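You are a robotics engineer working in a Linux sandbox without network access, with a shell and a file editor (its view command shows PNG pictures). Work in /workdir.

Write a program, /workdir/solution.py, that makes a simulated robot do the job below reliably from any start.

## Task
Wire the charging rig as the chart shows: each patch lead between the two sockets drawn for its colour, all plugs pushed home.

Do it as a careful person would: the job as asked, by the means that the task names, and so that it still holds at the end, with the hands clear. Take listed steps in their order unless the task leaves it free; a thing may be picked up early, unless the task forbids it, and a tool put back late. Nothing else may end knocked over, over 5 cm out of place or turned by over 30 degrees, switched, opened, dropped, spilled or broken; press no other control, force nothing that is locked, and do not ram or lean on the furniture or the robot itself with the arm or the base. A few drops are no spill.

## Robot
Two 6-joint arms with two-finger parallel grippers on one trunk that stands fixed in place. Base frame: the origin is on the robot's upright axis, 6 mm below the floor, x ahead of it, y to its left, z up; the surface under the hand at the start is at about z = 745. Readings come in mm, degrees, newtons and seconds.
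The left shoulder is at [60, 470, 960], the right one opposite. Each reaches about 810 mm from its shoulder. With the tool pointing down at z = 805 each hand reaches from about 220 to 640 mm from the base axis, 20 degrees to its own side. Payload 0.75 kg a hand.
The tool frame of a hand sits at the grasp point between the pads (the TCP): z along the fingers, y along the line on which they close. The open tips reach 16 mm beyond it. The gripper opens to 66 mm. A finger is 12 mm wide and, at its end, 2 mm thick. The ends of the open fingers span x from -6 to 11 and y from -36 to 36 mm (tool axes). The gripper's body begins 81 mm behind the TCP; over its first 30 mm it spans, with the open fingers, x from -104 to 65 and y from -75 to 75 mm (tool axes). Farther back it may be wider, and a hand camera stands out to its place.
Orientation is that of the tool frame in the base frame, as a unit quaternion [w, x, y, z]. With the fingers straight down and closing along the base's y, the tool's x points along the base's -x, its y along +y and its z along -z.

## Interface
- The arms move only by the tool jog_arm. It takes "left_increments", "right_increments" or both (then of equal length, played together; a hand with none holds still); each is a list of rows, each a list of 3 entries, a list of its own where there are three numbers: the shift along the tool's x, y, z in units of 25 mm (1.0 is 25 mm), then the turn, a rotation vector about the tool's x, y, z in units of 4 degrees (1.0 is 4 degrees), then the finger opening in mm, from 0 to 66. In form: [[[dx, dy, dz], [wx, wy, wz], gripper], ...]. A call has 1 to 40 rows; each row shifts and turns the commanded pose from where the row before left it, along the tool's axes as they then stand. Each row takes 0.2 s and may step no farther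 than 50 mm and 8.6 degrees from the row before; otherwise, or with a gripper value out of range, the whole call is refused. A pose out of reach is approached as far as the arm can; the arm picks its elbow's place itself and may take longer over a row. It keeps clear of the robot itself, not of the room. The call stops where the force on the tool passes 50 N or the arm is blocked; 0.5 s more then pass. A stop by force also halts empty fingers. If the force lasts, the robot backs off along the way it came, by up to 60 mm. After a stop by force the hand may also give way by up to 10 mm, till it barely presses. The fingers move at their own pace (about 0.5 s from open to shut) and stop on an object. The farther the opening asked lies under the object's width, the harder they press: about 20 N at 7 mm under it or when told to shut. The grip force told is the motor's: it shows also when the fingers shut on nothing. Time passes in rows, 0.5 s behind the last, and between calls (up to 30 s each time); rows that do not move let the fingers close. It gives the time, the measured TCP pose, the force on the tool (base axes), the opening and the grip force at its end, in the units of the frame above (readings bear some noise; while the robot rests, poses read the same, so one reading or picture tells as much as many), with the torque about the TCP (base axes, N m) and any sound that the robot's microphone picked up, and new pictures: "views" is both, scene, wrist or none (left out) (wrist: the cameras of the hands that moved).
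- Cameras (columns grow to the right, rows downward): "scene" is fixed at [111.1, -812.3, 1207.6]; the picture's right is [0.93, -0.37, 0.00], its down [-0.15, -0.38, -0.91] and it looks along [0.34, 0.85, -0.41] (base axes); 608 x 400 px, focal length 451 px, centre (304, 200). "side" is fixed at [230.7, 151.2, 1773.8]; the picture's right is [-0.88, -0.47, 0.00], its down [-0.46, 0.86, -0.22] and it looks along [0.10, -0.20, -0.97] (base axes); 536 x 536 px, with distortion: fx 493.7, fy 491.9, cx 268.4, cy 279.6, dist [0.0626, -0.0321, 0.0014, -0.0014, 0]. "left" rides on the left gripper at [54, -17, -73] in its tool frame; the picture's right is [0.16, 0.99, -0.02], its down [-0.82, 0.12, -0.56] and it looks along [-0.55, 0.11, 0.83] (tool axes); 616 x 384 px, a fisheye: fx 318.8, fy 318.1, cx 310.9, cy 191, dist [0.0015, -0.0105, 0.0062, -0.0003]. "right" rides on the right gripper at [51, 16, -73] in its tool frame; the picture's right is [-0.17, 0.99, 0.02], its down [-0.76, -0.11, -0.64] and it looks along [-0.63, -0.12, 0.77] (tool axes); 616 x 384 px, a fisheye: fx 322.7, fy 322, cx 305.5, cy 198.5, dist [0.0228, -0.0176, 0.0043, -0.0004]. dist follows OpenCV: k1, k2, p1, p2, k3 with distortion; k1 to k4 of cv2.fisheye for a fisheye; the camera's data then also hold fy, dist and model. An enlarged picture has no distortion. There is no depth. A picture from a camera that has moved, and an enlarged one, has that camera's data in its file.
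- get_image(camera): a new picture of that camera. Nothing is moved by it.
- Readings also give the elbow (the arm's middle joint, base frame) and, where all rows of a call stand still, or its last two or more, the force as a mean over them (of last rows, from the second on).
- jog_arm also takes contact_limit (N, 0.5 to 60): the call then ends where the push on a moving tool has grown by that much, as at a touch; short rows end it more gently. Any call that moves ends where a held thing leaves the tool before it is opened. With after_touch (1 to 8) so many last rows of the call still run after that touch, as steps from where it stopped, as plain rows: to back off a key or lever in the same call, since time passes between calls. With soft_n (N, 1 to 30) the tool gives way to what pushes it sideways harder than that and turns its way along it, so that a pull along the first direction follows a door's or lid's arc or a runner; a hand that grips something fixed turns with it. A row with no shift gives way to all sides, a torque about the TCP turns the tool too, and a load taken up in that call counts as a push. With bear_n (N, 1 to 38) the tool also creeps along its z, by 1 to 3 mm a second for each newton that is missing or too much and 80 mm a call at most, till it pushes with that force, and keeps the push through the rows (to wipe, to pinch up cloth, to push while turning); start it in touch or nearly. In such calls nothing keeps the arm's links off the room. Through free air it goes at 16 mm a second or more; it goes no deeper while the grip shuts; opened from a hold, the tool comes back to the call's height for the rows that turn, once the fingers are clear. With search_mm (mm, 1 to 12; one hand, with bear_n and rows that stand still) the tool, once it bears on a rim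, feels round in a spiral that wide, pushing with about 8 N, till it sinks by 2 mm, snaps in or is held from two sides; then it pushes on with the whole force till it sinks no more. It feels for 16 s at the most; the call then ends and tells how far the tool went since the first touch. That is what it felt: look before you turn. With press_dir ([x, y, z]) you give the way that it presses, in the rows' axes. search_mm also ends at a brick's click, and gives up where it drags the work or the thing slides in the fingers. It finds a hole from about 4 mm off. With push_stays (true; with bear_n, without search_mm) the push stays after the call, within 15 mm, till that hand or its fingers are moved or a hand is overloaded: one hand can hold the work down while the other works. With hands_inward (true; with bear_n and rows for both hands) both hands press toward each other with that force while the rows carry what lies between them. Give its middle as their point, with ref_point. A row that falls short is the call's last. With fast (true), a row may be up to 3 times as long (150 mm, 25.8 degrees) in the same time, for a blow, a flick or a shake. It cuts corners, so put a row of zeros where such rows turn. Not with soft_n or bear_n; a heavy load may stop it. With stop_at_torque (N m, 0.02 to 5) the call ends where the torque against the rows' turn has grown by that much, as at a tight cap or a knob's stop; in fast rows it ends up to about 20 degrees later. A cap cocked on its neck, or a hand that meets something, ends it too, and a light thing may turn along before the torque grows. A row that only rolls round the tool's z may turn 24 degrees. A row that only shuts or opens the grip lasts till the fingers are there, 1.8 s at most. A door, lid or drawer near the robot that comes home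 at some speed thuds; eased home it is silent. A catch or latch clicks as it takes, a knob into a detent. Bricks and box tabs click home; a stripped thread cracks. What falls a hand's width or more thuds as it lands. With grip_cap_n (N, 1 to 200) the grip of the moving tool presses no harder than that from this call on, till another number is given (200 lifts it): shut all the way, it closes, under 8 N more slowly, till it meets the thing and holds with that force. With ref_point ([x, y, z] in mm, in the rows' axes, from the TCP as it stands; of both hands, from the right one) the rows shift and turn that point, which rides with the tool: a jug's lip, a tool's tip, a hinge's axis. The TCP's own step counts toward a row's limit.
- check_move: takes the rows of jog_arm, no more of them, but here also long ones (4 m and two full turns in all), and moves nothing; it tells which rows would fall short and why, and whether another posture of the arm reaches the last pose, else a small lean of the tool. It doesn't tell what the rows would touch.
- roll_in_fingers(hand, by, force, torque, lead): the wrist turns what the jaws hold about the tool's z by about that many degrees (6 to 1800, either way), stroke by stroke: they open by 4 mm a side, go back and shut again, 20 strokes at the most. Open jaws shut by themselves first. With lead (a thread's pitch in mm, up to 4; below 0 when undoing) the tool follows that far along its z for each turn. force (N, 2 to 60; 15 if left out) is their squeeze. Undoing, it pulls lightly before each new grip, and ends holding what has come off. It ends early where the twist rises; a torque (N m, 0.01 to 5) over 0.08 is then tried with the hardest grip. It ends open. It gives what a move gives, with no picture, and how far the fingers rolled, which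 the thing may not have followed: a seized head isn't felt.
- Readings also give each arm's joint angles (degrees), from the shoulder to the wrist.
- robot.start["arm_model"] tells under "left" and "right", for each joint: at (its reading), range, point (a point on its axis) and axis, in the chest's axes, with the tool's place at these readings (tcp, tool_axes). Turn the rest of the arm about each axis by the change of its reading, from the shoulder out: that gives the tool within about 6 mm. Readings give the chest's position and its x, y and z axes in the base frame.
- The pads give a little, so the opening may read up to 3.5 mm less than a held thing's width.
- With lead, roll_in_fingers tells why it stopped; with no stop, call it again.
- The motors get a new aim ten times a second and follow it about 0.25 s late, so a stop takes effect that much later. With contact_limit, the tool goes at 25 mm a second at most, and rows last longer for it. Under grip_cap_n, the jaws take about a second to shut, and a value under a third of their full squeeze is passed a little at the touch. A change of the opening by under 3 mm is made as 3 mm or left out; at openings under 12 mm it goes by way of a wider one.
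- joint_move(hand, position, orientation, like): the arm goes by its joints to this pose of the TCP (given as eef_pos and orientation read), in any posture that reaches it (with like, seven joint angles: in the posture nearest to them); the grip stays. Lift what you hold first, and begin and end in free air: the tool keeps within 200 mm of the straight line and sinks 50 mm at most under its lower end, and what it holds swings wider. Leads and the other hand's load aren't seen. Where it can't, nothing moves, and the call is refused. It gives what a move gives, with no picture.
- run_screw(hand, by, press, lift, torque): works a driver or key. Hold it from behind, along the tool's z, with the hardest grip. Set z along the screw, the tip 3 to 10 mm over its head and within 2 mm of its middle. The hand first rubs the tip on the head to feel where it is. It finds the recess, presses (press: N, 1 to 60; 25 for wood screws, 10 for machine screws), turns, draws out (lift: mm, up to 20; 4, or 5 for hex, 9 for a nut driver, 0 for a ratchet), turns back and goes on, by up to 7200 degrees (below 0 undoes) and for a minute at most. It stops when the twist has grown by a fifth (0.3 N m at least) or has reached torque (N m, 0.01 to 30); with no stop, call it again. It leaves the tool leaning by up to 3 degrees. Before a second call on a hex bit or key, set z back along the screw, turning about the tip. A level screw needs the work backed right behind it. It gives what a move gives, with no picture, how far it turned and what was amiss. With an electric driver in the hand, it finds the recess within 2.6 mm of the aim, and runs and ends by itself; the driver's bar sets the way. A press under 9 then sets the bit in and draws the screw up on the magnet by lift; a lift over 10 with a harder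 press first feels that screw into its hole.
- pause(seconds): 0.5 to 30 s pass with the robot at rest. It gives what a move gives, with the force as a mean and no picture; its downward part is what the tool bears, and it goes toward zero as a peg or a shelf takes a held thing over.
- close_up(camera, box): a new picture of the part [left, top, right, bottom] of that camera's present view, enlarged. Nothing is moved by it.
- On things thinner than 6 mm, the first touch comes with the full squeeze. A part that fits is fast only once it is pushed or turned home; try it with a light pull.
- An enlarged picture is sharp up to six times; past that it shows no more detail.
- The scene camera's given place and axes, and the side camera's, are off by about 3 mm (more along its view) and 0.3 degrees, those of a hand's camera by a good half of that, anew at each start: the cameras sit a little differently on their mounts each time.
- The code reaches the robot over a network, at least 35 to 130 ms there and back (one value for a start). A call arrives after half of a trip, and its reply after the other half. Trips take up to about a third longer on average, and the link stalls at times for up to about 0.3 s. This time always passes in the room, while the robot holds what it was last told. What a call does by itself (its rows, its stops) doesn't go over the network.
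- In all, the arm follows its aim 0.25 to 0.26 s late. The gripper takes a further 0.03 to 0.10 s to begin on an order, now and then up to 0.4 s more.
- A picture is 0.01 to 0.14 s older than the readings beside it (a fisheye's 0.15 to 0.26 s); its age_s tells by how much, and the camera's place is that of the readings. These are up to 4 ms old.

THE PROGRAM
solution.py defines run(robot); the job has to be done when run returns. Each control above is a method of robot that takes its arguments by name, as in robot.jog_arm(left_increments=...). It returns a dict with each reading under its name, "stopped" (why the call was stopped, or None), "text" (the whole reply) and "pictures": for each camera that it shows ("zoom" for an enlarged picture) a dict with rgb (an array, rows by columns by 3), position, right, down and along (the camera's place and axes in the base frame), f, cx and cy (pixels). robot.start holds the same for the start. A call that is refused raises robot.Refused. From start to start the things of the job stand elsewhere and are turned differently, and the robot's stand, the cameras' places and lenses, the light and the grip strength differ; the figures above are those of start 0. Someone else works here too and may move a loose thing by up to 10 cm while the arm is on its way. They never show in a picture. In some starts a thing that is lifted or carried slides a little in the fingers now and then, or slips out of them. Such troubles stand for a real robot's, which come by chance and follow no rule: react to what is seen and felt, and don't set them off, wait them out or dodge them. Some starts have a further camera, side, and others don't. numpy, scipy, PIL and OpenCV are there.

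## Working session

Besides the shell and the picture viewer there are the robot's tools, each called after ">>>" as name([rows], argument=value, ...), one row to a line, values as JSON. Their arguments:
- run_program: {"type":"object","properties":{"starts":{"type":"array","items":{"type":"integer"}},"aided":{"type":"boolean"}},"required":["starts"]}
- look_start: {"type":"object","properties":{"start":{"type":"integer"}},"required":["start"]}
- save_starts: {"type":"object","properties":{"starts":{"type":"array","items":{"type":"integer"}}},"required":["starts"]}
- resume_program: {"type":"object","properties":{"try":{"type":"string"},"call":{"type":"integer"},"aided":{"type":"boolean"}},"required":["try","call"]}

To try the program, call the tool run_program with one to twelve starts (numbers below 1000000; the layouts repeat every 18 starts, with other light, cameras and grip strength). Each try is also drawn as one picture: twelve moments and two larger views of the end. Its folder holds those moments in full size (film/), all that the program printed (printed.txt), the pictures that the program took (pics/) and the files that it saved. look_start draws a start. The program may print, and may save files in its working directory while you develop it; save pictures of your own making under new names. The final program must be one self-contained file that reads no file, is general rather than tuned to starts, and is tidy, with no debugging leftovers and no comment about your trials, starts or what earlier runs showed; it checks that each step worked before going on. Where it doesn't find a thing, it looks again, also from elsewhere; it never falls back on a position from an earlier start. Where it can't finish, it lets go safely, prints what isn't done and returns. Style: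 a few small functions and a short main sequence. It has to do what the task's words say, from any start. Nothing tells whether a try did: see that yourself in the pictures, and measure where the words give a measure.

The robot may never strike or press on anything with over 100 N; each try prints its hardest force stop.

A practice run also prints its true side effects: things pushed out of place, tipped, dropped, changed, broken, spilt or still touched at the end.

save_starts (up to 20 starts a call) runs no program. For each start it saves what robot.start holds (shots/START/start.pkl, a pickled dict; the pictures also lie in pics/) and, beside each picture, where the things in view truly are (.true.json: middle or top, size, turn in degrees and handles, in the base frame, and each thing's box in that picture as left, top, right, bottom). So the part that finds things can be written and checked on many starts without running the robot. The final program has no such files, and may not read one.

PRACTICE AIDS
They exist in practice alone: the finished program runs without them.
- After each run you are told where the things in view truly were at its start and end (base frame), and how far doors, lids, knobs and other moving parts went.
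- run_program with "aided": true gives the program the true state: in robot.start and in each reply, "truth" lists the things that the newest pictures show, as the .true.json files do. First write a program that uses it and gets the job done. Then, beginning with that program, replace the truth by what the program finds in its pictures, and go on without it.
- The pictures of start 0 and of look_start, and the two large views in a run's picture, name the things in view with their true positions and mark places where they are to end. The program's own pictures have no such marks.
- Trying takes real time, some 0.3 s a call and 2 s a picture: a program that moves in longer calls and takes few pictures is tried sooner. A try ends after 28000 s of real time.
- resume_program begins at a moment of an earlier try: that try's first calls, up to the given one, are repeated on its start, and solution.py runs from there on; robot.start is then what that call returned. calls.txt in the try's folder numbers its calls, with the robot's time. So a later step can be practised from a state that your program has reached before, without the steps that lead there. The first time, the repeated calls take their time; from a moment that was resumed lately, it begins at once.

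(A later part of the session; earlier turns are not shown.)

```bash
cd /workdir && cat src/f_plan.py
```

```text
# ---------------------------------------------------------------- planning

AJAR = 21
NARROW = 15
NOTHING = np.zeros((0, 3))
# Corners of the fingers and of the gripper's body, in the tool's frame.
OUTLINE = np.vstack([grid((x0, x1), (-AJAR / 2 - y, AJAR / 2 + y), [z]).reshape(-1, 3) for z, x0, x1, _, y in FINGER]
                    + [grid(xs, (-y, y), zs).reshape(-1, 3) for xs, y, zs in (((-37, 32), 76, (-77, -103)), ((-104, 65), 35, (-100, -125)))])


def grip(tilt, roll=0):
    """The tool in the frame of a plug that it holds."""
    return turn("x", roll) @ shift(-23, 0, -5.5) @ hand_down(tilt) @ shift(-11, 0, -16)


def comfort(arm, rig, tool):
    """The arm's ease at a pose, as far as it matters; below zero if the rig or a plug in it is in the way."""
    x, _, z = apply(inverse(rig.mat) @ tool, OUTLINE).T
    if ((x > -4) & (z < 112)).any():
        return -180
    heights, *spans = np.transpose(FINGER[::-1])
    for k in rig.filled:
        x, y, z = apply(inverse(tool) @ rig.sockets[k], grid(range(-32, 0, 8), [0], [0])).T
        front, back, _, width = (np.interp(z, heights, span) for span in spans)
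        if ((z < 20) & (x > front - 6) & (x < back + 6) & (np.abs(y) < AJAR / 2 + width + 6)).any():
            return -180
    return min(arm.ease(tool), 10)


def easiest(choices, rate):
    """The first of the choices that is comfortable, else the best one, and its rating."""
    best = None, -np.inf
    for choice in choices:
        best = max(best, (choice, rate(choice)), key=lambda pair: pair[1])
        if best[1] >= 10:
            break
    return best


def way_in(arm, rig, tool, others, opening=AJAR):
    """How far aside the fingers must come down to push hanging cords off their goal; None if they cannot get there."""
    tips = frame(apply(tool, (5, 0, 16))) @ turn("z", heading(tool))
    points = apply(inverse(tips), others)
    points = points[np.linalg.norm(points[:, :2], axis=1) < 70]

    def beneath(place, margin):
        return points[(np.abs(points - place)[:, :2] < (6 + margin, opening / 2 + 3 + margin)).all(1), 2]

    if len(beneath(0, 1)) < 8:
        return np.zeros(3)
    if np.percentile(beneath(0, 1), 35) > opening - 6:
        for distance, bearing in itertools.product(range(6, 43, 4), (90, -90, 120, -120, 60, -60, 0, 180)):
            place = apply(turn("z", bearing), (distance, 0, 0))
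            if len(beneath(place, 4)) < 4 and comfort(arm, rig, frame(tips[:3, :3] @ place + (0, 0, 12)) @ tool) > -3:
                return tips[:3, :3] @ place
    return None


def access(arm, rig, tool, others, opening=AJAR):
    """The comfort at a grip; below zero if other leads are in the way."""
    rating = comfort(arm, rig, tool)
    return -180 if rating > 0 and way_in(arm, rig, tool, others, opening) is None else rating


def nearest_first(arms, *poses):
    return sorted(arms, key=lambda arm: -arm.side * sum(pose[1, 3] for pose in poses))


def seat_for(arm, rig, socket, held):
    """The socket, rolled about its axis as suits the arm, and the comfort there."""
    return easiest([socket @ turn("x", -roll * arm.side) for roll in (0, 12, 24)],
                   lambda seat: min(comfort(arm, rig, seat @ shift(back) @ held) for back in (0, -35)))


def direct_way(arms, rig, plug, socket, others=NOTHING):
    """An arm and a grip that can both take the plug and put it into the socket, or None."""
    def rate(way):
        taking = access(way[0], rig, plug @ way[1], others)
        return taking if taking < 0 else min(taking, seat_for(way[0], rig, socket, way[1])[1])

    way, rating = easiest([(arm, grip(tilt)) for arm in nearest_first(arms, plug, socket) for tilt in (26, 22, 18, 32, 40)], rate)
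    return way if rating > 0 else None


def any_way(arms, rig, plug, others=NOTHING):
    """An arm and a grip that can at least take the plug, or None."""
    ways = [(arm, shift(ahead) @ grip(tilt)) for ahead in (0, 13) for tilt in (15, 5, 25, -5, 35, 45, -20) for arm in arms]
    way, rating = easiest(ways, lambda way: access(way[0], rig, plug @ way[1], others))
    return way if rating > 0 else None


def cord_grip(arm, rig, spots, others):
    """The tool at the first of these spots on a cord that it can pinch, if possible a free one, and the points it avoids."""
    for avoided, spot in itertools.product((others, NOTHING), spots):
        depth = max(spot[2, 3] - 10, rig.mat[2, 3] - 6 * rig.size)
        tools = [spot @ turn("z", yaw) @ shift(17) @ grip(tilt, roll) for roll in (0, -15, 15) for tilt in (0, 15, -15) for yaw in (0, 180)]
        tool, rating = easiest([shift(z=depth - apply(tool, OUTLINE)[:, 2].min()) @ tool for tool in tools],
                               lambda tool: access(arm, rig, tool, avoided, NARROW))
        if rating > 0:
            return tool, avoided
    raise NoPlug("the hand cannot take the lead where it lies")


def cord_between(rig, first, second):
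    """Points along the bow that a lead makes between plugs at these two poses."""
    a, b = apply(first, (-38, 0, 0)), apply(second, (-38, 0, 0))
    depth = 0.44 * np.sqrt(max((CORD * rig.size) ** 2 - ((a - b) ** 2).sum(), 0))
    angles = np.linspace(0, np.pi, 40)[:, None]
    bow = a + (b - a) * (1 - np.cos(angles)) / 2 - rig.mat[:3, 0] * depth * np.abs(np.sin(angles)) ** 0.7
    return np.vstack([np.linspace(first[:3, 3], a, 4), bow])


def covering(cord, plug):
    """How far a cord would be in the way of taking a plug, from 0 to 1."""
    offsets = cord[:, None, :2] - apply(plug, grid((-35, -15, 10), [0], [0]))[:, :2]
    return np.clip((38 - np.linalg.norm(offsets, axis=-1).min()) / 28, 0, 1)


def loose_plugs(rig, leads, setbacks):
    """For each colour, the likeliest plugs on the mat, as many as it has vacant sockets."""
    def trust(score, plug):
        x, y, _ = middle(inverse(rig.mat) @ plug)
        return score - 0.3 * (x > -16 or abs(y) > 400) - 0.2 * sum(isinstance(trouble, NoPlug) for trouble in setbacks.at(plug))

    loose = {}
    for colour in filter(rig.vacant, INKS):
        found = sorted(((trust(*spot), spot[1]) for spot in leads.plugs(colour)), key=lambda pair: -pair[0])
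        loose[colour] = found[:len(rig.vacant(colour))]
        DBG("spot", colour, *[np.r_[(inverse(rig.mat) @ p)[:2, 3], heading(inverse(rig.mat) @ p), s].round(2) for s, p in found[:4]])
    return loose


def next_job(rig, leads, setbacks):
    """The plug to take next and its socket: its lead is to cover no other plug and not to cross itself."""
    loose, jobs = loose_plugs(rig, leads, setbacks), []
    for colour, found in loose.items():
        for (trust, plug), k in itertools.product(found, rig.vacant(colour)):
            socket, twin = rig.sockets[k], rig.twin(k)
            unsure = len(found) < len(rig.vacant(colour)) or found[-1][0] < 0.55
            cost = 2 * unsure + max(0.6 - trust, 0) + 0.4 * len(setbacks.at(plug))
            cost += 2 * leads.share(plug, range(-30, -6, 2), (-14, -11, 11, 14))
            mates = [other for _, other in found if other is not plug]
            for mate in mates:
                outward = unit(socket[:3, 3] - twin[:3, 3])
                cost += 0.2 + 3 * sum((middle(pose) - middle(mate)) @ outward < room for pose, room in ((plug, 0), (socket, 20)))
            cord = cord_between(rig, socket, (mates + [twin])[0])
            cost += sum(covering(cord, other) for own in loose if own != colour for _, other in loose[own])
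            jobs.append((cost, plug, k))
    if not jobs:
        raise Trouble("no loose plug is in sight")
    DBG("costs", *["%d:%.2f" % (k, c) for c, _, k in sorted(jobs, key=lambda job: job[0])[:5]])
    return min(jobs, key=lambda job: job[0])[1:]


def resting_place(arms, arm, rig, k, held, others):
    """A free place where the arm can lay its plug so that it can be taken to socket k from there."""
    socket, start, crowd = rig.sockets[k], arm.pose @ inverse(held), cKDTree(others[:, :2])
    tethered = len(rig.vacant(rig.colours[k])) == 1

    def cost(place):
        crowding = crowd.query_ball_point(apply(place, grid((-35, -18, 0), [0], [0]))[:, :2], 22, return_length=True).sum()
        _, aside, _, _, _, turned = np.abs(step_between(socket, place))
        stretch = np.linalg.norm(apply(place, (-38, 0, 0)) - apply(rig.twin(k), (-38, 0, 0))) - 0.7 * CORD
        return 20 * np.sqrt(crowding) + aside / 2 + np.degrees(turned) + apart(place, start) / 2 + 20 * tethered * max(stretch, 0)

    places = [shift(z=rig.mat[2, 3] - socket[2, 3]) @ socket @ shift(x, y) @ turn("z", yaw)
              for x in (-50, -70, -95, -120, -145) for y in range(-210, 211, 15) for yaw in (0, -30, 30, -60, 60, -90, 90)]
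    reachable = []
    for place in sorted(places, key=cost):
        if abs(middle(inverse(rig.mat) @ place)[1]) < 350 and comfort(arm, rig, place @ held) > 2:
            reachable.append(place)
            if all(direct_way(arms, rig, place @ shift(-10) @ turn("z", spring), socket) for spring in (-12, 12)):
                DBG("rest at", err(rig.mat, place), len(reachable), cost(place))
                return place
    if not reachable:
        raise Trouble("there is no place to lay the plug down")
    return reachable[0]


def way_out(plug, others):
    """The shift that draws a plug back from under the cords that cross it."""
    x, y, z = apply(inverse(plug), others).T
    crossing = x[(x > -30) & (x < 22) & (np.abs(y) < 8) & (z > 2)]
    return -np.r_[plug[:2, 0], 0] * (min(26 - crossing.min(), 40) if len(crossing) >= 8 else 0)


class Setbacks(list):
    """The places at which a plug gave trouble."""

    def at(self, plug):
        return [trouble for place, trouble in self if apart(plug, place) < 20]
```

```bash
cd /workdir && cat src/g_main.py
```

```text
# ---------------------------------------------------------------- taking and carrying

def look_down_on(arm, point, height=120):
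    poses = [frame(point) @ hand_down(lean, 0, -lean * arm.side) @ shift(z=-height) for lean in (0, 8, 16, 24)]
    move(arm, easiest(poses, arm.ease)[0])


class Sighting:
    """A close look at a plug that was spotted: its pose, its cord, and the points of its own lead and of the others."""

    def __init__(self, arm, rig, leads, spotted, colour):
        views = list(leads.views)
        for x, y, _ in apply(inverse(rig.mat) @ spotted, grid((-90, -15), [0], [0])):
            look_down_on(arm, apply(rig.mat, (np.clip(x, -220, -25), y, 0)))
            views.append(look(arm))
        space, top = leads_in_space(rig, views), Leads(rig, views[-1:], spotted, range(-95, 65), range(-80, 80))
        self.own, self.others = space.pop(colour), np.vstack(list(space.values()))
        flat = min((plug for _, plug in top.plugs(colour) if apart(plug, spotted) < 40), key=lambda plug: apart(plug, spotted), default=spotted)
        self.view = close_up(arm, middle(flat), 42)
        rise = height_on_sight(self.view, middle(flat), self.own)
        plug, match = fit_loose_plug([self.view], flat, (3, 3, 1, 3, 1, 6), rig.size, [rise], (0, 24))
        DBG("fit1", err(rig.mat, plug), match, err(flat, plug), flat is spotted, rise)
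        self.plug, self.clear, self.cord = upright(plug), match > 0.24, cord_behind(plug, self.own)
        if (top.share(plug, range(-24, -2), (-3, 0, 3), set(TINTS) - {colour}) > 0.7 or rig.contains(plug[:3, 3], 0)
                or any(apart(plug, rig.sockets[k]) < 18 for k in rig.filled)):
            raise NoPlug("there is no loose %s plug where one was spotted" % colour)


def measure_plug(arm, rig, seen, held):
    """The plug's exact pose, with the help of a second view from just above it."""
    arm.opening = AJAR
    move(arm, shift(z=52) @ seen.plug @ shift(-20) @ held)
    views = [seen.view, close_up(arm, middle(seen.plug), 40)]
    plug, match = fit_loose_plug(views, seen.plug, (2, 2, 2.5, 10, 5, 4), rig.size, (0, 12), [0])
    DBG("fit2", err(rig.mat, plug), match); KEEP("lying", views, plug, rig.size)
    if match < 0.22:
        raise NoPlug("the plug does not show clearly")
    return upright(plug)


def come_down(arm, rig, goal, others):
    """Lower the fingers beside any hanging cord, line them up over the goal and shut them there; gives the way back."""
    aside, clear = way_in(arm, rig, goal, others, arm.opening), arm.opening - 9
    if aside is None:
        raise Trouble("another lead is in the fingers' way")
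    behind = shift(*3 * unit(goal[:2, 0])) @ goal
    landing = frame(aside) @ goal if aside.any() else behind
    move(arm, shift(z=52) @ landing, shift(z=clear + 12) @ landing, stride=8)
    move(arm, shift(z=clear + 5) @ landing, stride=8)
    for height in (4, 3, 2, 1, 0):
        move(arm, shift(z=clear + height) @ behind, stride=8)
        if abs((inverse(goal) @ arm.pose)[1, 3]) < 1.5:
            break
    jog({arm: arm.commands([shift(z=0.6 * clear) @ behind], 5)})
    for press in (0, 5, 10):
        jog({arm: arm.commands([goal], 5, np.array([0, 0, -press]))})
        miss = arm.pose[:3, 3] - goal[:3, 3]
        if miss[2] < 1.2 and np.linalg.norm(miss) < 5:
            break
    DBG("down", miss @ turn("z", heading(goal) + 180)[:3, :3], arm.force, press, aside)
    if miss[2] > 3.5 or np.linalg.norm(miss) > 8:
        raise Trouble("something is in the fingers' way")
    set_fingers(arm, 0)
    DBG("gap", arm.gap, rig.size)
    return aside


def take(arm, rig, seen, held):
    """Grip a lying plug and lift it; gives the tool's pose in the plug's frame."""
    plug = measure_plug(arm, rig, seen, held)
    goal = plug @ held
    mat = apply(plug, grid((-26, 0), (-6, 6), (-6, 6)) * rig.size)[..., 2].min()
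    goal = shift(z=max(mat + 0.5 - apply(goal, OUTLINE)[:, 2].min(), 0)) @ goal
    if max(comfort(arm, rig, goal @ shift(back)) for back in (0, 4)) < -5:
        raise Trouble("the hand cannot get at the plug")
    aside = come_down(arm, rig, goal, seen.others)
    if not holds_plug(arm, rig):
        set_fingers(arm, AJAR)
        raise Trouble("the fingers did not close on the plug alone")
    held = inverse(plug) @ arm.pose
    held = shift(held[0, 3], 0, held[2, 3]) @ hand_down(np.degrees(np.arctan2(held[0, 2], -held[2, 2])))
    lift(arm, rig, seen, held, aside)
    return held


def pinch(arm, rig, seen, tries):
    """Lift a plug by its cord, farther back with each try; gives the tool's pose in the frame of the plug as it will lie."""
    goal, others = cord_grip(arm, rig, seen.cord[tries:tries + 18] + seen.cord[:tries], seen.others)
    DBG("NOTE pinch", arm.name, err(seen.plug, goal @ inverse(hand_down(0))), len(others) > 0)
    arm.opening = NARROW
    move(arm, shift(z=115) @ goal, shift(z=70) @ goal)
    aside = come_down(arm, rig, goal, others)
    if not 1 < arm.gap < 5:
        set_fingers(arm, AJAR)
        raise NoPlug("the fingers did not find the cord")
    held = inverse(shift(*seen.plug[:2, 3], apply(goal, OUTLINE)[:, 2].min() + 4) @ turn("z", heading(seen.plug))) @ arm.pose
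    lift(arm, rig, seen, held, aside)
    return held


def holds_plug(arm, rig):
    """Whether the fingers are as far apart as a plug alone would keep them, less the pads' give."""
    return -1.3 < arm.gap - (12 * rig.size - 0.9) < 0.8


def lift(arm, rig, seen, held, aside):
    """Draw the plug out from under cords and sockets, and raise it over the other leads.

    A loop that lies beyond the mat is hoisted clear of the things that stand there.
    """
    outward = aside + way_out(frame(aside) @ seen.plug, seen.others)
    DBG("approach", np.linalg.norm(aside), np.linalg.norm(outward - aside))
    poses = [frame(part * outward + (0, 0, 7)) @ arm.pose for part in np.linspace(0, 1, 6)]
    free = [poses[0], *itertools.takewhile(lambda pose: comfort(arm, rig, pose) > -5, poses[1:])][-1]
    away = frame(rig.mat[:3, 0] * min(-60 - (inverse(rig.mat) @ free @ inverse(held))[0, 3], 0)) @ free
    top = shift(z=rig.mat[2, 3] + CARRY - (away @ inverse(held))[2, 3]) @ away
    move(arm, poses[0], free, shift(z=8) @ away, top, stride=15)
    if any(abs((inverse(rig.mat) @ spot)[1, 3]) > 415 for spot in seen.cord):
        DBG("NOTE hoist")
        move(arm, frame(np.mean(seen.cord, 0)[:3, 3] + (0, 0, 0.8 * CORD), top[:3, :3]), stride=15)


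def carry(arm, rig, goal, held):
    """Take the plug over the other leads to a pose."""
    move(arm, shift(z=rig.mat[2, 3] + CARRY - goal[2, 3]) @ goal @ held, goal @ held, stride=15)


def in_hand(arm, rig, held):
    """The tool's pose in the frame of the plug that it holds, as the camera shows it now."""
    guess = arm.pose @ inverse(held)
    views = [close_up(arm, middle(guess), 28)]
    pivoted = [guess @ shift(-23) @ turn("y", pitch) @ shift(23) for pitch in (0, -10, 10)]
    plug, match = fit_plug(views, pivoted, (3, 1.2, 2.5, 0.5, 8, 0.3), rig.size)
    DBG("hand", err(guess, plug), match, arm.gap); KEEP("hand", views, plug, rig.size)
    if match < 0.2 or not holds_plug(arm, rig):
        raise Trouble("the plug does not sit right in the fingers")
    return inverse(plug) @ arm.pose


def let_go(arm):
    """Open the fingers a little and draw them away."""
    relax(arm)
    set_fingers(arm, AJAR)
    jog({arm: arm.commands([arm.pose @ shift(z=-22), shift(z=50) @ arm.pose @ shift(z=-22)], 15)})


def lay_down(arms, arm, rig, k, seen, held):
    """Lay the plug where it can be taken to socket k from."""
    crowd = np.vstack([seen.others, seen.own[np.linalg.norm(seen.own - middle(seen.plug), axis=1) > 70]])
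    place = resting_place(arms, arm, rig, k, held, crowd)
    carry(arm, rig, shift(z=10) @ place, held)
    jog({arm: arm.commands([shift(z=1) @ place @ held], 4)})
    let_go(arm)


def unhook(arm, rig):
    """Let a loop of cord drop off the fingers: shut them and give it slack."""
    DBG("NOTE unhook", arm.name)
    set_fingers(arm, 0)
    poses = [frame(rig.mat[:3, 0] * length) @ arm.pose for length in (10, 20, 30, 40)]
    jog({arm: arm.commands(itertools.takewhile(lambda pose: comfort(arm, rig, pose) > -5, poses), 10)})
    set_fingers(arm, NARROW)


def back_out(arm, rig):
    """Lay down what the hand still holds, free the hand and raise it."""
    x, _, height = apply(inverse(rig.mat) @ arm.pose, (11, 0, 16))
    if arm.opening == 0 and arm.gap > 1:
        away = frame(rig.mat[:3, 0] * (np.clip(x, -130, -85) - x)) @ arm.pose
        jog({arm: arm.commands([away, shift(z=min(2 - height, 0)) @ away], 8)})
    if arm.opening == 0 or height < 45:
        let_go(arm)
    elif arm.stopped:
        unhook(arm, rig)
    arm.opening = OPEN


# ---------------------------------------------------------------- plugging in

def press(arm, seat, held, force):
    """Push straight, with a slight twist to and fro; gives how far the plug then stands out."""
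    depth = (inverse(seat) @ arm.pose @ inverse(held))[0, 3]
    twists = [seat @ shift(depth) @ turn("x", roll) @ held for roll in (4, -4, 4, -4, 0)]
    jog({arm: arm.commands(twists, 10, force * seat[:3, 0])})
    DBG("push", force, err(seat, arm.pose @ inverse(held)), arm.force, arm.gap, arm.heard)
    return -(inverse(seat) @ arm.pose @ inverse(held))[0, 3]


def try_hole(arm, rig, aim, held):
    """Line the pin up just short of the panel and feed it forward; True if it goes in."""
    def tip():
        depth, *off = apply(inverse(aim) @ arm.pose @ inverse(held), (PIN * rig.size, 0, 0))
        return depth, np.linalg.norm(off)

    for short in (11, 5, 3, 2.5, 2):
        move(arm, aim @ shift(-PIN * rig.size - short) @ held, stride=8)
        if short < 4 and tip()[1] < 1:
            break
    DBG("aimed", err(aim, arm.pose @ inverse(held)), arm.force)
    if tip()[1] > 6:
        raise Trouble("the lead is caught")
    jog({arm: arm.commands([aim @ shift(9 - PIN * rig.size) @ held], 2.5)})
    DBG("probe", err(aim, arm.pose @ inverse(held)), arm.force)
    return tip()[0] > 2.5 and tip()[1] < 3.5 and press(arm, aim, held, 14) < PIN * rig.size - 6


def find_hole(arm, rig, socket, taken):
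    """Put the pin into the socket; gives the seat and the grip."""
    for outward, up in ((0, 0), (0.8, 0), (0, 1.6), (0, -1.6), (-1.8, 0), (2, 0), (1.5, 2.5), (-1.5, 2.5)):
        held = in_hand(arm, rig, taken)
        seat, rating = seat_for(arm, rig, socket, held)
        if rating < -5:
            raise Trouble("the plug cannot be put in as it is held")
        if try_hole(arm, rig, seat @ shift(0, (0.3 + outward) * arm.side, 0.3 + up), held):
            return seat, held
        move(arm, seat @ shift(-35) @ held, stride=8)
    raise Trouble("the pin does not find the socket")


def push_home(arm, seat, held):
    """Push ever harder till the plug snaps in, then once more, and let go; True if it was heard to snap."""
    for force in (18, 22, 25, 28, 31, 34, 37):
        snapped = "snap" in arm.heard
        if press(arm, seat, held, force) < -5 or snapped:
            break
    snapped |= "snap" in arm.heard
    let_go(arm)
    return snapped


def standing_out(arm, rig, seat):
    """How far a plug stands out of its seat, or None if there is none in it."""
    arm.opening = OPEN
    for back, height in ((40, 70), (60, 95)):
        look_down_on(arm, apply(seat, (-back, 0, 0)), height)
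        views = [close_up(arm, middle(seat))]
        plug, match = fit_plug(views, [seat @ shift(-2)], (5, 0.7, 0.4, 15, 1, 1), rig.size)
        DBG("home", err(seat, plug), match); KEEP("home", views, plug, rig.size)
        if match > 0.22:
            return -(inverse(seat) @ plug)[0, 3]
    return None


def make_sure(rig, k, snapped=True):
    """True if socket k's plug is seen to be home. If not, push it again, and failing that, take it out."""
    arm, seat, held = rig.filled[k]
    for attempt in range(3):
        gap = standing_out(arm, rig, seat)
        if gap is None:
            del rig.filled[k]
        home = gap is not None and gap < (2.1 if snapped else 1.3)
        if home or gap is None or attempt == 2:
            return home
        arm.opening = AJAR
        for height in (40, 10, 0):
            move(arm, seat @ shift(-gap) @ held @ shift(z=-height), stride=15)
        set_fingers(arm, 0)
        if attempt == 0:
            snapped |= push_home(arm, seat, held)
        else:
            any(press(arm, seat, held, force) > 10 for force in (-8, -14, -20))
            back_out(arm, rig)


# ---------------------------------------------------------------- the job

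def plug_in(arm, rig, k, held, regrip):
    carry(arm, rig, seat_for(arm, rig, rig.sockets[k], held)[0] @ shift(-35), held)
    seat, held = find_hole(arm, rig, rig.sockets[k], held)
    rig.filled[k] = arm, seat, regrip
    make_sure(rig, k, push_home(arm, seat, held))


def wire(arms, rig, leads, plug, k, tries):
    """Take a plug to socket k, or else to a place from which it can be taken there."""
    socket = rig.sockets[k]
    arm = (direct_way(arms, rig, plug, socket) or any_way(arms, rig, plug) or nearest_first(arms, plug))[0]
    park(arms[arm is arms[0]])
    seen = Sighting(arm, rig, leads, plug, rig.colours[k])
    direct = way = None
    if seen.clear and tries % 3 < 2:
        direct = direct_way([arm], rig, seen.plug, socket, seen.others)
        way = direct or any_way([arm], rig, seen.plug, seen.others)
    elif not tries:
        raise NoPlug("the plug does not show clearly")
    DBG("JOB", rig.colours[k], k, arm.name, bool(direct), err(rig.mat, seen.plug), np.degrees(np.arctan2(way[1][0, 2], -way[1][2, 2])) if way else 99)
    held = take(arm, rig, seen, way[1]) if way else pinch(arm, rig, seen, tries)
    if direct:
        plug_in(arm, rig, k, held, way[1])
    else:
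        lay_down(arms, arm, rig, k, seen, held)


def inspect(arms, rig):
    """The sockets whose plugs are seen to be home."""
    home = set()
    for arm in arms:
        park(arms[arm is arms[0]])
        home |= {k for k in sorted(rig.filled) if rig.filled[k][0] is arm and make_sure(rig, k)}
    return home


def work(arms, rig):
    """Wire one plug after another; gives the sockets that are not done."""
    setbacks = Setbacks()
    for count in range(ROUNDS):
        SAVE(arms, rig)
        plug = None
        try:
            for arm in arms:
                back_out(arm, rig)
            if len(rig.filled) < len(rig.sockets):
                leads = scan(arms, rig, count)
                plug, k = next_job(rig, leads, setbacks)
                wire(arms, rig, leads, plug, k, len(setbacks.at(plug)))
            elif len(inspect(arms, rig)) == len(rig.sockets):
                return []
        except Trouble as trouble:
            DBG("TROUBLE", trouble)
            if plug is not None:
                setbacks.append((plug, trouble))
    for arm in arms:
        back_out(arm, rig)
    return sorted(set(range(len(rig.sockets))) - inspect(arms, rig))


def run(robot):
    arms = [Arm(robot, "left"), Arm(robot, "right")]
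    try:
        rig = survey(arms)
        for k in work(arms, rig):
            print("Not done: the %s plug of socket %d from the left." % (rig.colours[k], k + 1))
    except (Trouble, robot.Refused) as trouble:
        print("The wiring is not done:", trouble)
    for arm in arms:
        with contextlib.suppress(Trouble, robot.Refused):
            if arm.opening == 0:
                let_go(arm)
            park(arm)
```

```bash
cd /workdir && cat src/b_calib.py src/c_rig.py
```

```text
# ---------------------------------------------------------------- self-calibration

def features(view):
    """Rays (camera axes) and descriptors of keypoints, found as an upright camera would see them."""
    grey, clear, rays, notes = np.sqrt(view.rgb.mean(2) * 255).astype(np.uint8), view.clear(), [], []
    for left in range(790, -500, -300):
        strip = grid([450], left - np.arange(380), 330 - np.arange(1100)).swapaxes(0, 1)
        image, mask = view.sample(strip + view.pose[:3, 3], grey, clear)
        keys, own = cv2.SIFT_create(contrastThreshold=0.02).detectAndCompute(image, cv2.erode(mask, np.ones((15, 15))))
        for k, key in enumerate(keys):
            if key.size < 16 and 40 <= key.pt[0] < 340:
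                rays.append((450, left + 0.25 - key.pt[0], 330.25 - key.pt[1]))
                notes.append(own[k])
    return unit(np.reshape(rays, (-1, 3))) @ view.pose[:3, :3], np.array(notes)


def matches(first, second):
    """Pairs of indices of the keypoints that two views have in common."""
    (rays_a, notes_a), (rays_b, notes_b) = first, second
    if min(len(notes_a), len(notes_b)) < 15:
        return np.zeros((0, 2), int)
    pairs = np.array([(best.queryIdx, best.trainIdx) for best, other in cv2.BFMatcher().knnMatch(notes_a, notes_b, 2)
                      if best.distance < 0.65 * other.distance], int).reshape(-1, 2)
    if len(pairs) < 15:
        return pairs[:0]
    a, b = rays_a[pairs[:, 0]], rays_b[pairs[:, 1]]
    _, fits = cv2.findEssentialMat(a[:, :2] / a[:, 2:], b[:, :2] / b[:, 2:], np.eye(3), cv2.RANSAC, 0.999, 0.003)
    return pairs[fits.ravel() > 0] if fits is not None and fits.sum() >= 12 else pairs[:0]


def tracks(views):
    """For each sighting of a point that several views show: the view, the point's number and the ray."""
    found = [features(view) for view in views]
    owner = np.concatenate([[k] * len(rays) for k, (rays, _) in enumerate(found)]).astype(int)
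    first = np.searchsorted(owner, range(len(views)))
    links = np.vstack([matches(found[i], found[j]) + first[[i, j]]
                       for i, j in itertools.combinations(range(len(views)), 2)
                       if np.linalg.norm(views[i].pose[:3, 3] - views[j].pose[:3, 3]) < 260])
    _, point = connected_components(sparse.coo_matrix((np.ones(len(links)), links.T), (len(owner),) * 2))
    rays = np.vstack([rays for rays, _ in found])
    seen_by = np.bincount(np.unique(np.c_[point, owner], axis=0)[:, 0])
    keep = ((seen_by >= 3) & (seen_by == np.bincount(point)))[point]
    if keep.sum() < 200:
        raise Trouble("the cameras show too little to measure by")
    return owner[keep], np.unique(point[keep], return_inverse=True)[1], rays[keep]


def block_rows(blocks, columns, width):
    """A sparse matrix with one block in each row of blocks."""
    count, rows, size = blocks.shape
    return sparse.bsr_matrix((blocks, columns, np.arange(count + 1)), (count * rows, width * size)).tocsr()


def calibrate(arms, views):
    """Fit each arm's joint offsets and camera mount to the pictures; gives the points seen in them."""
    owner, point, rays = tracks(views)
    count, degree = point.max() + 1, np.radians(1)
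    spread = np.r_[np.tile([2.5 * degree] * 6 + [2] * 3 + [0.25 * degree] * 3, len(arms)),
                   np.tile([0.3] * 3 + [0.1 * degree] * 3, len(views))]
    prior = np.r_[spread ** -2, np.zeros(3 * count)]
    which_arm = [arms.index(view.arm) for view in views]
    play_of, points = np.zeros((len(views), 6)), None
    for tolerance in np.maximum(0.06 * 0.75 ** np.arange(24), 0.0015):
        poses = np.array([nudged(view.pose, own) for view, own in zip(views, play_of)])[owner]
        seen = np.einsum("nij,nj->ni", poses[:, :3, :3], rays)
        if points is None:
            ends = poses[:, :3, 3] + 300 * seen
            points = np.transpose([np.bincount(point, end) for end in ends.T]) / np.bincount(point)[:, None]
        towards = points[point] - poses[:, :3, 3]
        distance, bearing = np.linalg.norm(towards, axis=1), unit(towards)
        miss = np.linalg.norm(bearing - seen, axis=1)
        weight = (1.4 / np.hypot(tolerance, miss))[:, None, None]
        by_point = weight * (np.eye(3) - bearing[:, :, None] * bearing[:, None]) / distance[:, None, None]
        by_view = block_rows(np.concatenate([-by_point, weight * np.cross(np.eye(3), seen[:, None])], 2), owner, len(views))
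        by_arm = by_view @ block_rows(np.array([view.sensitivity for view in views]), which_arm, len(arms))
        jacobian = sparse.hstack([by_arm, by_view, block_rows(by_point, point, count)])
        state = np.r_[np.ravel([(arm.offsets, arm.mount) for arm in arms]), play_of.ravel(), points.ravel()]
        state -= spsolve((jacobian.T @ jacobian + sparse.diags(prior + 1e-4)).tocsc(),
                         jacobian.T @ (weight[:, 0] * (bearing - seen)).ravel() + prior * state)
        for arm, own in zip(arms, state[:12 * len(arms)].reshape(-1, 2, 6)):
            arm.offsets, arm.mount = own
        play_of, points = state[12 * len(arms):len(spread)].reshape(-1, 6), state[len(spread):].reshape(-1, 3)
        for view in views:
            view.place()
    globals()["PLAY"] = play_of; DBG("calib", len(owner), count, np.median(miss) * 320, (miss < .003).mean(), play_of[:, :3].std(0), np.degrees(play_of[:, 3:].std(0)), np.bincount(owner[miss < .003], minlength=len(views)))
    return points[np.bincount(point, miss > 0.003) == 0]


# ---------------------------------------------------------------- the rig

def sweep(arms, aside):
    """Pictures of the bench from well above it, with both hands in many postures."""
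    views = []
    for y in (400, 270, 140, 10):
        for x, z, tilt, yaw in ((330, 950, -10, 0), (400, 890, 12, 20), (370, 920, 30, -20)):
            move_together({arm: [shift(x + aside, y - 205 + 205 * arm.side + aside / 2, z - aside / 3) @ hand_down(tilt, yaw)] for arm in arms})
            views += [look(arm) for arm in arms]
    return views


def park(arm):
    """Draw the hand up and back toward its shoulder, then out of the other hand's way."""
    inward = 60 * unit(arm.pivots[0, :2] - arm.pose[:2, 3])
    rise = [shift(*inward, BENCH + 150 - arm.pose[2, 3]) @ arm.pose] if arm.pose[2, 3] < BENCH + 140 else []
    move(arm, *rise, shift(330, 440 * arm.side, BENCH + 230) @ hand_down(10))


def near_views(arm, sockets):
    """Pictures of the sockets that the arm reaches, in the postures that it will work in."""
    views = []
    for k, socket in enumerate(sockets[::arm.side]):
        for back, up, tilt, yaw in ((70, 35, 20, 0), (110, 70, 5, -25))[k % 2], ((90, 50, 35, -25), (80, 60, 25, 20))[k % 2]:
            goals = [socket @ shift(-back, 0, up) @ hand_down(tilt, yaw * arm.side, -roll * arm.side) for roll in (0, 15, 25)]
            goals = [goal for goal in goals if arm.ease(goal) > 8]
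            if goals:
                move(arm, goals[0])
                views.append(look(arm))
    park(arm)
    return views


def find_panel(points):
    """The upright plane that the instruments' fronts share, as a frame with x into them and z = 0 at its origin."""
    flat = points[(points[:, 2] > BENCH) & (points[:, 2] < BENCH + 120) & (points[:, 0] < 750), :2]
    on = np.zeros(len(flat), bool)
    for yaw in np.radians(np.arange(-35, 35, 0.25)):
        depth = flat @ (np.cos(yaw), np.sin(yaw))
        near = np.abs(depth[:, None] - depth) < 2
        on = max(on, *near, key=np.count_nonzero)
    if on.sum() < 25:
        raise Trouble("the rig's front is not in sight")
    slope, x = least_squares(lambda fit: np.polyval(fit, flat[on, 1]) - flat[on, 0],
                             np.polyfit(flat[on, 1], flat[on, 0], 1), loss="cauchy", f_scale=0.4).x
    DBG("panel", on.sum(), len(flat), x, -np.degrees(np.arctan(slope)))
    return shift(x) @ turn("z", -np.degrees(np.arctan(slope)))


def mosaic(views, points, normal, balanced=False):
    """One picture of a flat grid of points, blended from the views that see it best.

    If balanced, each view's colours count relative to the commonest one in it.
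    """
    total, weights = 0, 1e-30
    for view in views:
        colour, clear = view.sample(points, np.sqrt(view.rgb / np.float32(255)), ndimage.distance_transform_edt(np.pad(view.clear(), 1))[1:-1, 1:-1])
        if balanced and clear.any():
            colour /= np.median(colour[clear > 0], 0)
        towards = points - view.pose[:3, 3]
        weight = (clear.clip(0, 30) * (np.abs(towards @ normal) / (towards ** 2).sum(-1)) ** 4)[..., None]
        total, weights = total + colour * weight, weights + weight
    return (total / weights).astype(np.float32)


def roundness(image, radius):
    """For each pixel, the share of the contrast near it that depends on the distance from it alone."""
    rings = np.hypot(*np.ogrid[-radius:radius + 1, -radius:radius + 1]).round()
    disc = (rings <= radius) / np.count_nonzero(rings <= radius)
    mean = cv2.filter2D(image, -1, disc)
    whole = cv2.filter2D(image ** 2, -1, disc) - mean ** 2
    radial = sum((cv2.filter2D(image, -1, (rings == r) / (rings == r).sum()) - mean) ** 2 * disc[rings == r].sum()
                 for r in range(radius + 1))
    return radial.sum(2) / (whole.sum(2) + 1e-3)


def row_of_twelve(score):
    """Rows and columns of the twelve best peaks that stand in one line, from left to right."""
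    peaks = np.argwhere((score == ndimage.maximum_filter(score, 40)) & (score > 0.3))
    peaks = peaks[np.argsort(-score[tuple(peaks.T)])]
    rows = [peaks[np.abs(peaks[:, 0] - row) <= 8] for row in peaks[:, 0]]
    best = max(rows, key=lambda row: score[tuple(row[:12].T)].sum(), default=[])
    DBG("rings", score[tuple(np.transpose(best))][[0, 10, 11, min(12, len(best) - 1)]] if len(best) else None)
    if len(best) < 12:
        raise Trouble("not all twelve sockets are in sight")
    return best[np.argsort(best[:12, 1])]


def find_sockets(views, points):
    panel = find_panel(points)
    face = apply(panel, grid([0], np.arange(600, -600, -0.5), BENCH + np.arange(80, 0, -0.5)).swapaxes(0, 1))
    rings = row_of_twelve(roundness(mosaic(views, face, panel[:3, 0]), 22))
    return [frame(face[row, column], panel[:3, :3]) for row, column in rings]


def chart_frame(points, sockets):
    """The card that leans behind the rig, as a frame in its middle with x into it."""
    middle = (sockets[0] + sockets[-1]) / 2
    local = apply(inverse(middle), points)
    local = local[(local[:, 0] > 100) & (np.abs(local[:, 1]) < 330) & (local[:, 2] > 40)]
    if len(local) < 8:
        raise Trouble("the chart is not in sight")

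    def card(fit):
        return frame(np.median(local, 0)) @ turn("ZY", *fit[1:]) @ shift(fit[0])

    fit = least_squares(lambda fit: apply(inverse(card(fit)), local)[:, 0], [1, 1, 25], loss="cauchy", f_scale=2)
    return middle @ card(fit.x)


def read_chart(views, card):
    """The colour of the lead that the chart draws to each socket."""
    image = mosaic(views, apply(card, grid([0], np.arange(400, -400, -0.5), np.arange(150, -150, -0.5)).swapaxes(0, 1)),
                   card[:3, 0])
    ring = -np.exp(-(np.hypot(*np.ogrid[-20:21, -20:21]) - 10) ** 2 / 14).astype(np.float32)
    inks = []
    for row, column in row_of_twelve(cv2.matchTemplate(image.mean(2)[:-40], ring, cv2.TM_CCOEFF_NORMED)) + 20:
        across = image[row + 32:row + 52, column - 22:column + 23].mean(0) ** 2
        shade = 1 - across / np.percentile(across, 75, axis=0)
        inks.append(shade[12 + shade[12:-12].sum(1).argmax()])
    likeness = unit(np.array(inks)) @ unit(1 - np.repeat(list(INKS.values()), 2, axis=0)).T
    sockets, ends = linear_sum_assignment(-likeness)
    DBG("chart", ends // 2, likeness[sockets, ends]); globals()["INK"] = np.array(inks)
    if likeness[sockets, ends].min() < 0.93:
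        raise Trouble("the chart's colours are unclear")
    return [list(INKS)[end // 2] for end in ends]


class Rig:
    """The sockets, the colours that belong in them, and the mat before them at the height of a lying plug."""

    def __init__(self, sockets, colours):
        self.sockets, self.colours = sockets, colours
        self.filled = {}
        self.size = np.linalg.norm(sockets[6] - sockets[9]) / 132
        self.mat = (sockets[0] + sockets[-1]) / 2 @ shift(z=-38.5 * self.size)

    def vacant(self, colour):
        return [k for k, own in enumerate(self.colours) if own == colour and k not in self.filled]

    def contains(self, points, margin):
        """Which of the points lie within the row of instruments."""
        x, y, z = np.moveaxis(apply(inverse(self.mat), points), -1, 0)
        return (x > -margin) & (np.abs(y) < 342 * self.size + margin) & (z < 108 + margin)

    def twin(self, k):
        """The socket at the other end of socket k's lead."""
        return next(self.sockets[other] for other, own in enumerate(self.colours) if own == self.colours[k] and other != k)


def survey(arms):
    """Calibrate the arms, find the sockets and read the chart; look again from elsewhere if that fails."""
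    views = []
    for aside in (0, -30, -60):
        try:
            views += sweep(arms, aside)
            sockets = find_sockets(views, calibrate(arms, views))
            park(arms[1])
            for arm in arms:
                views += near_views(arm, sockets)
            points = calibrate(arms, views)
            sockets = find_sockets(views, points)
            return Rig(sockets, read_chart(views, chart_frame(points, sockets)))
        except Trouble as trouble:
            DBG("TROUBLE", trouble)
            reason = trouble
    raise reason
```

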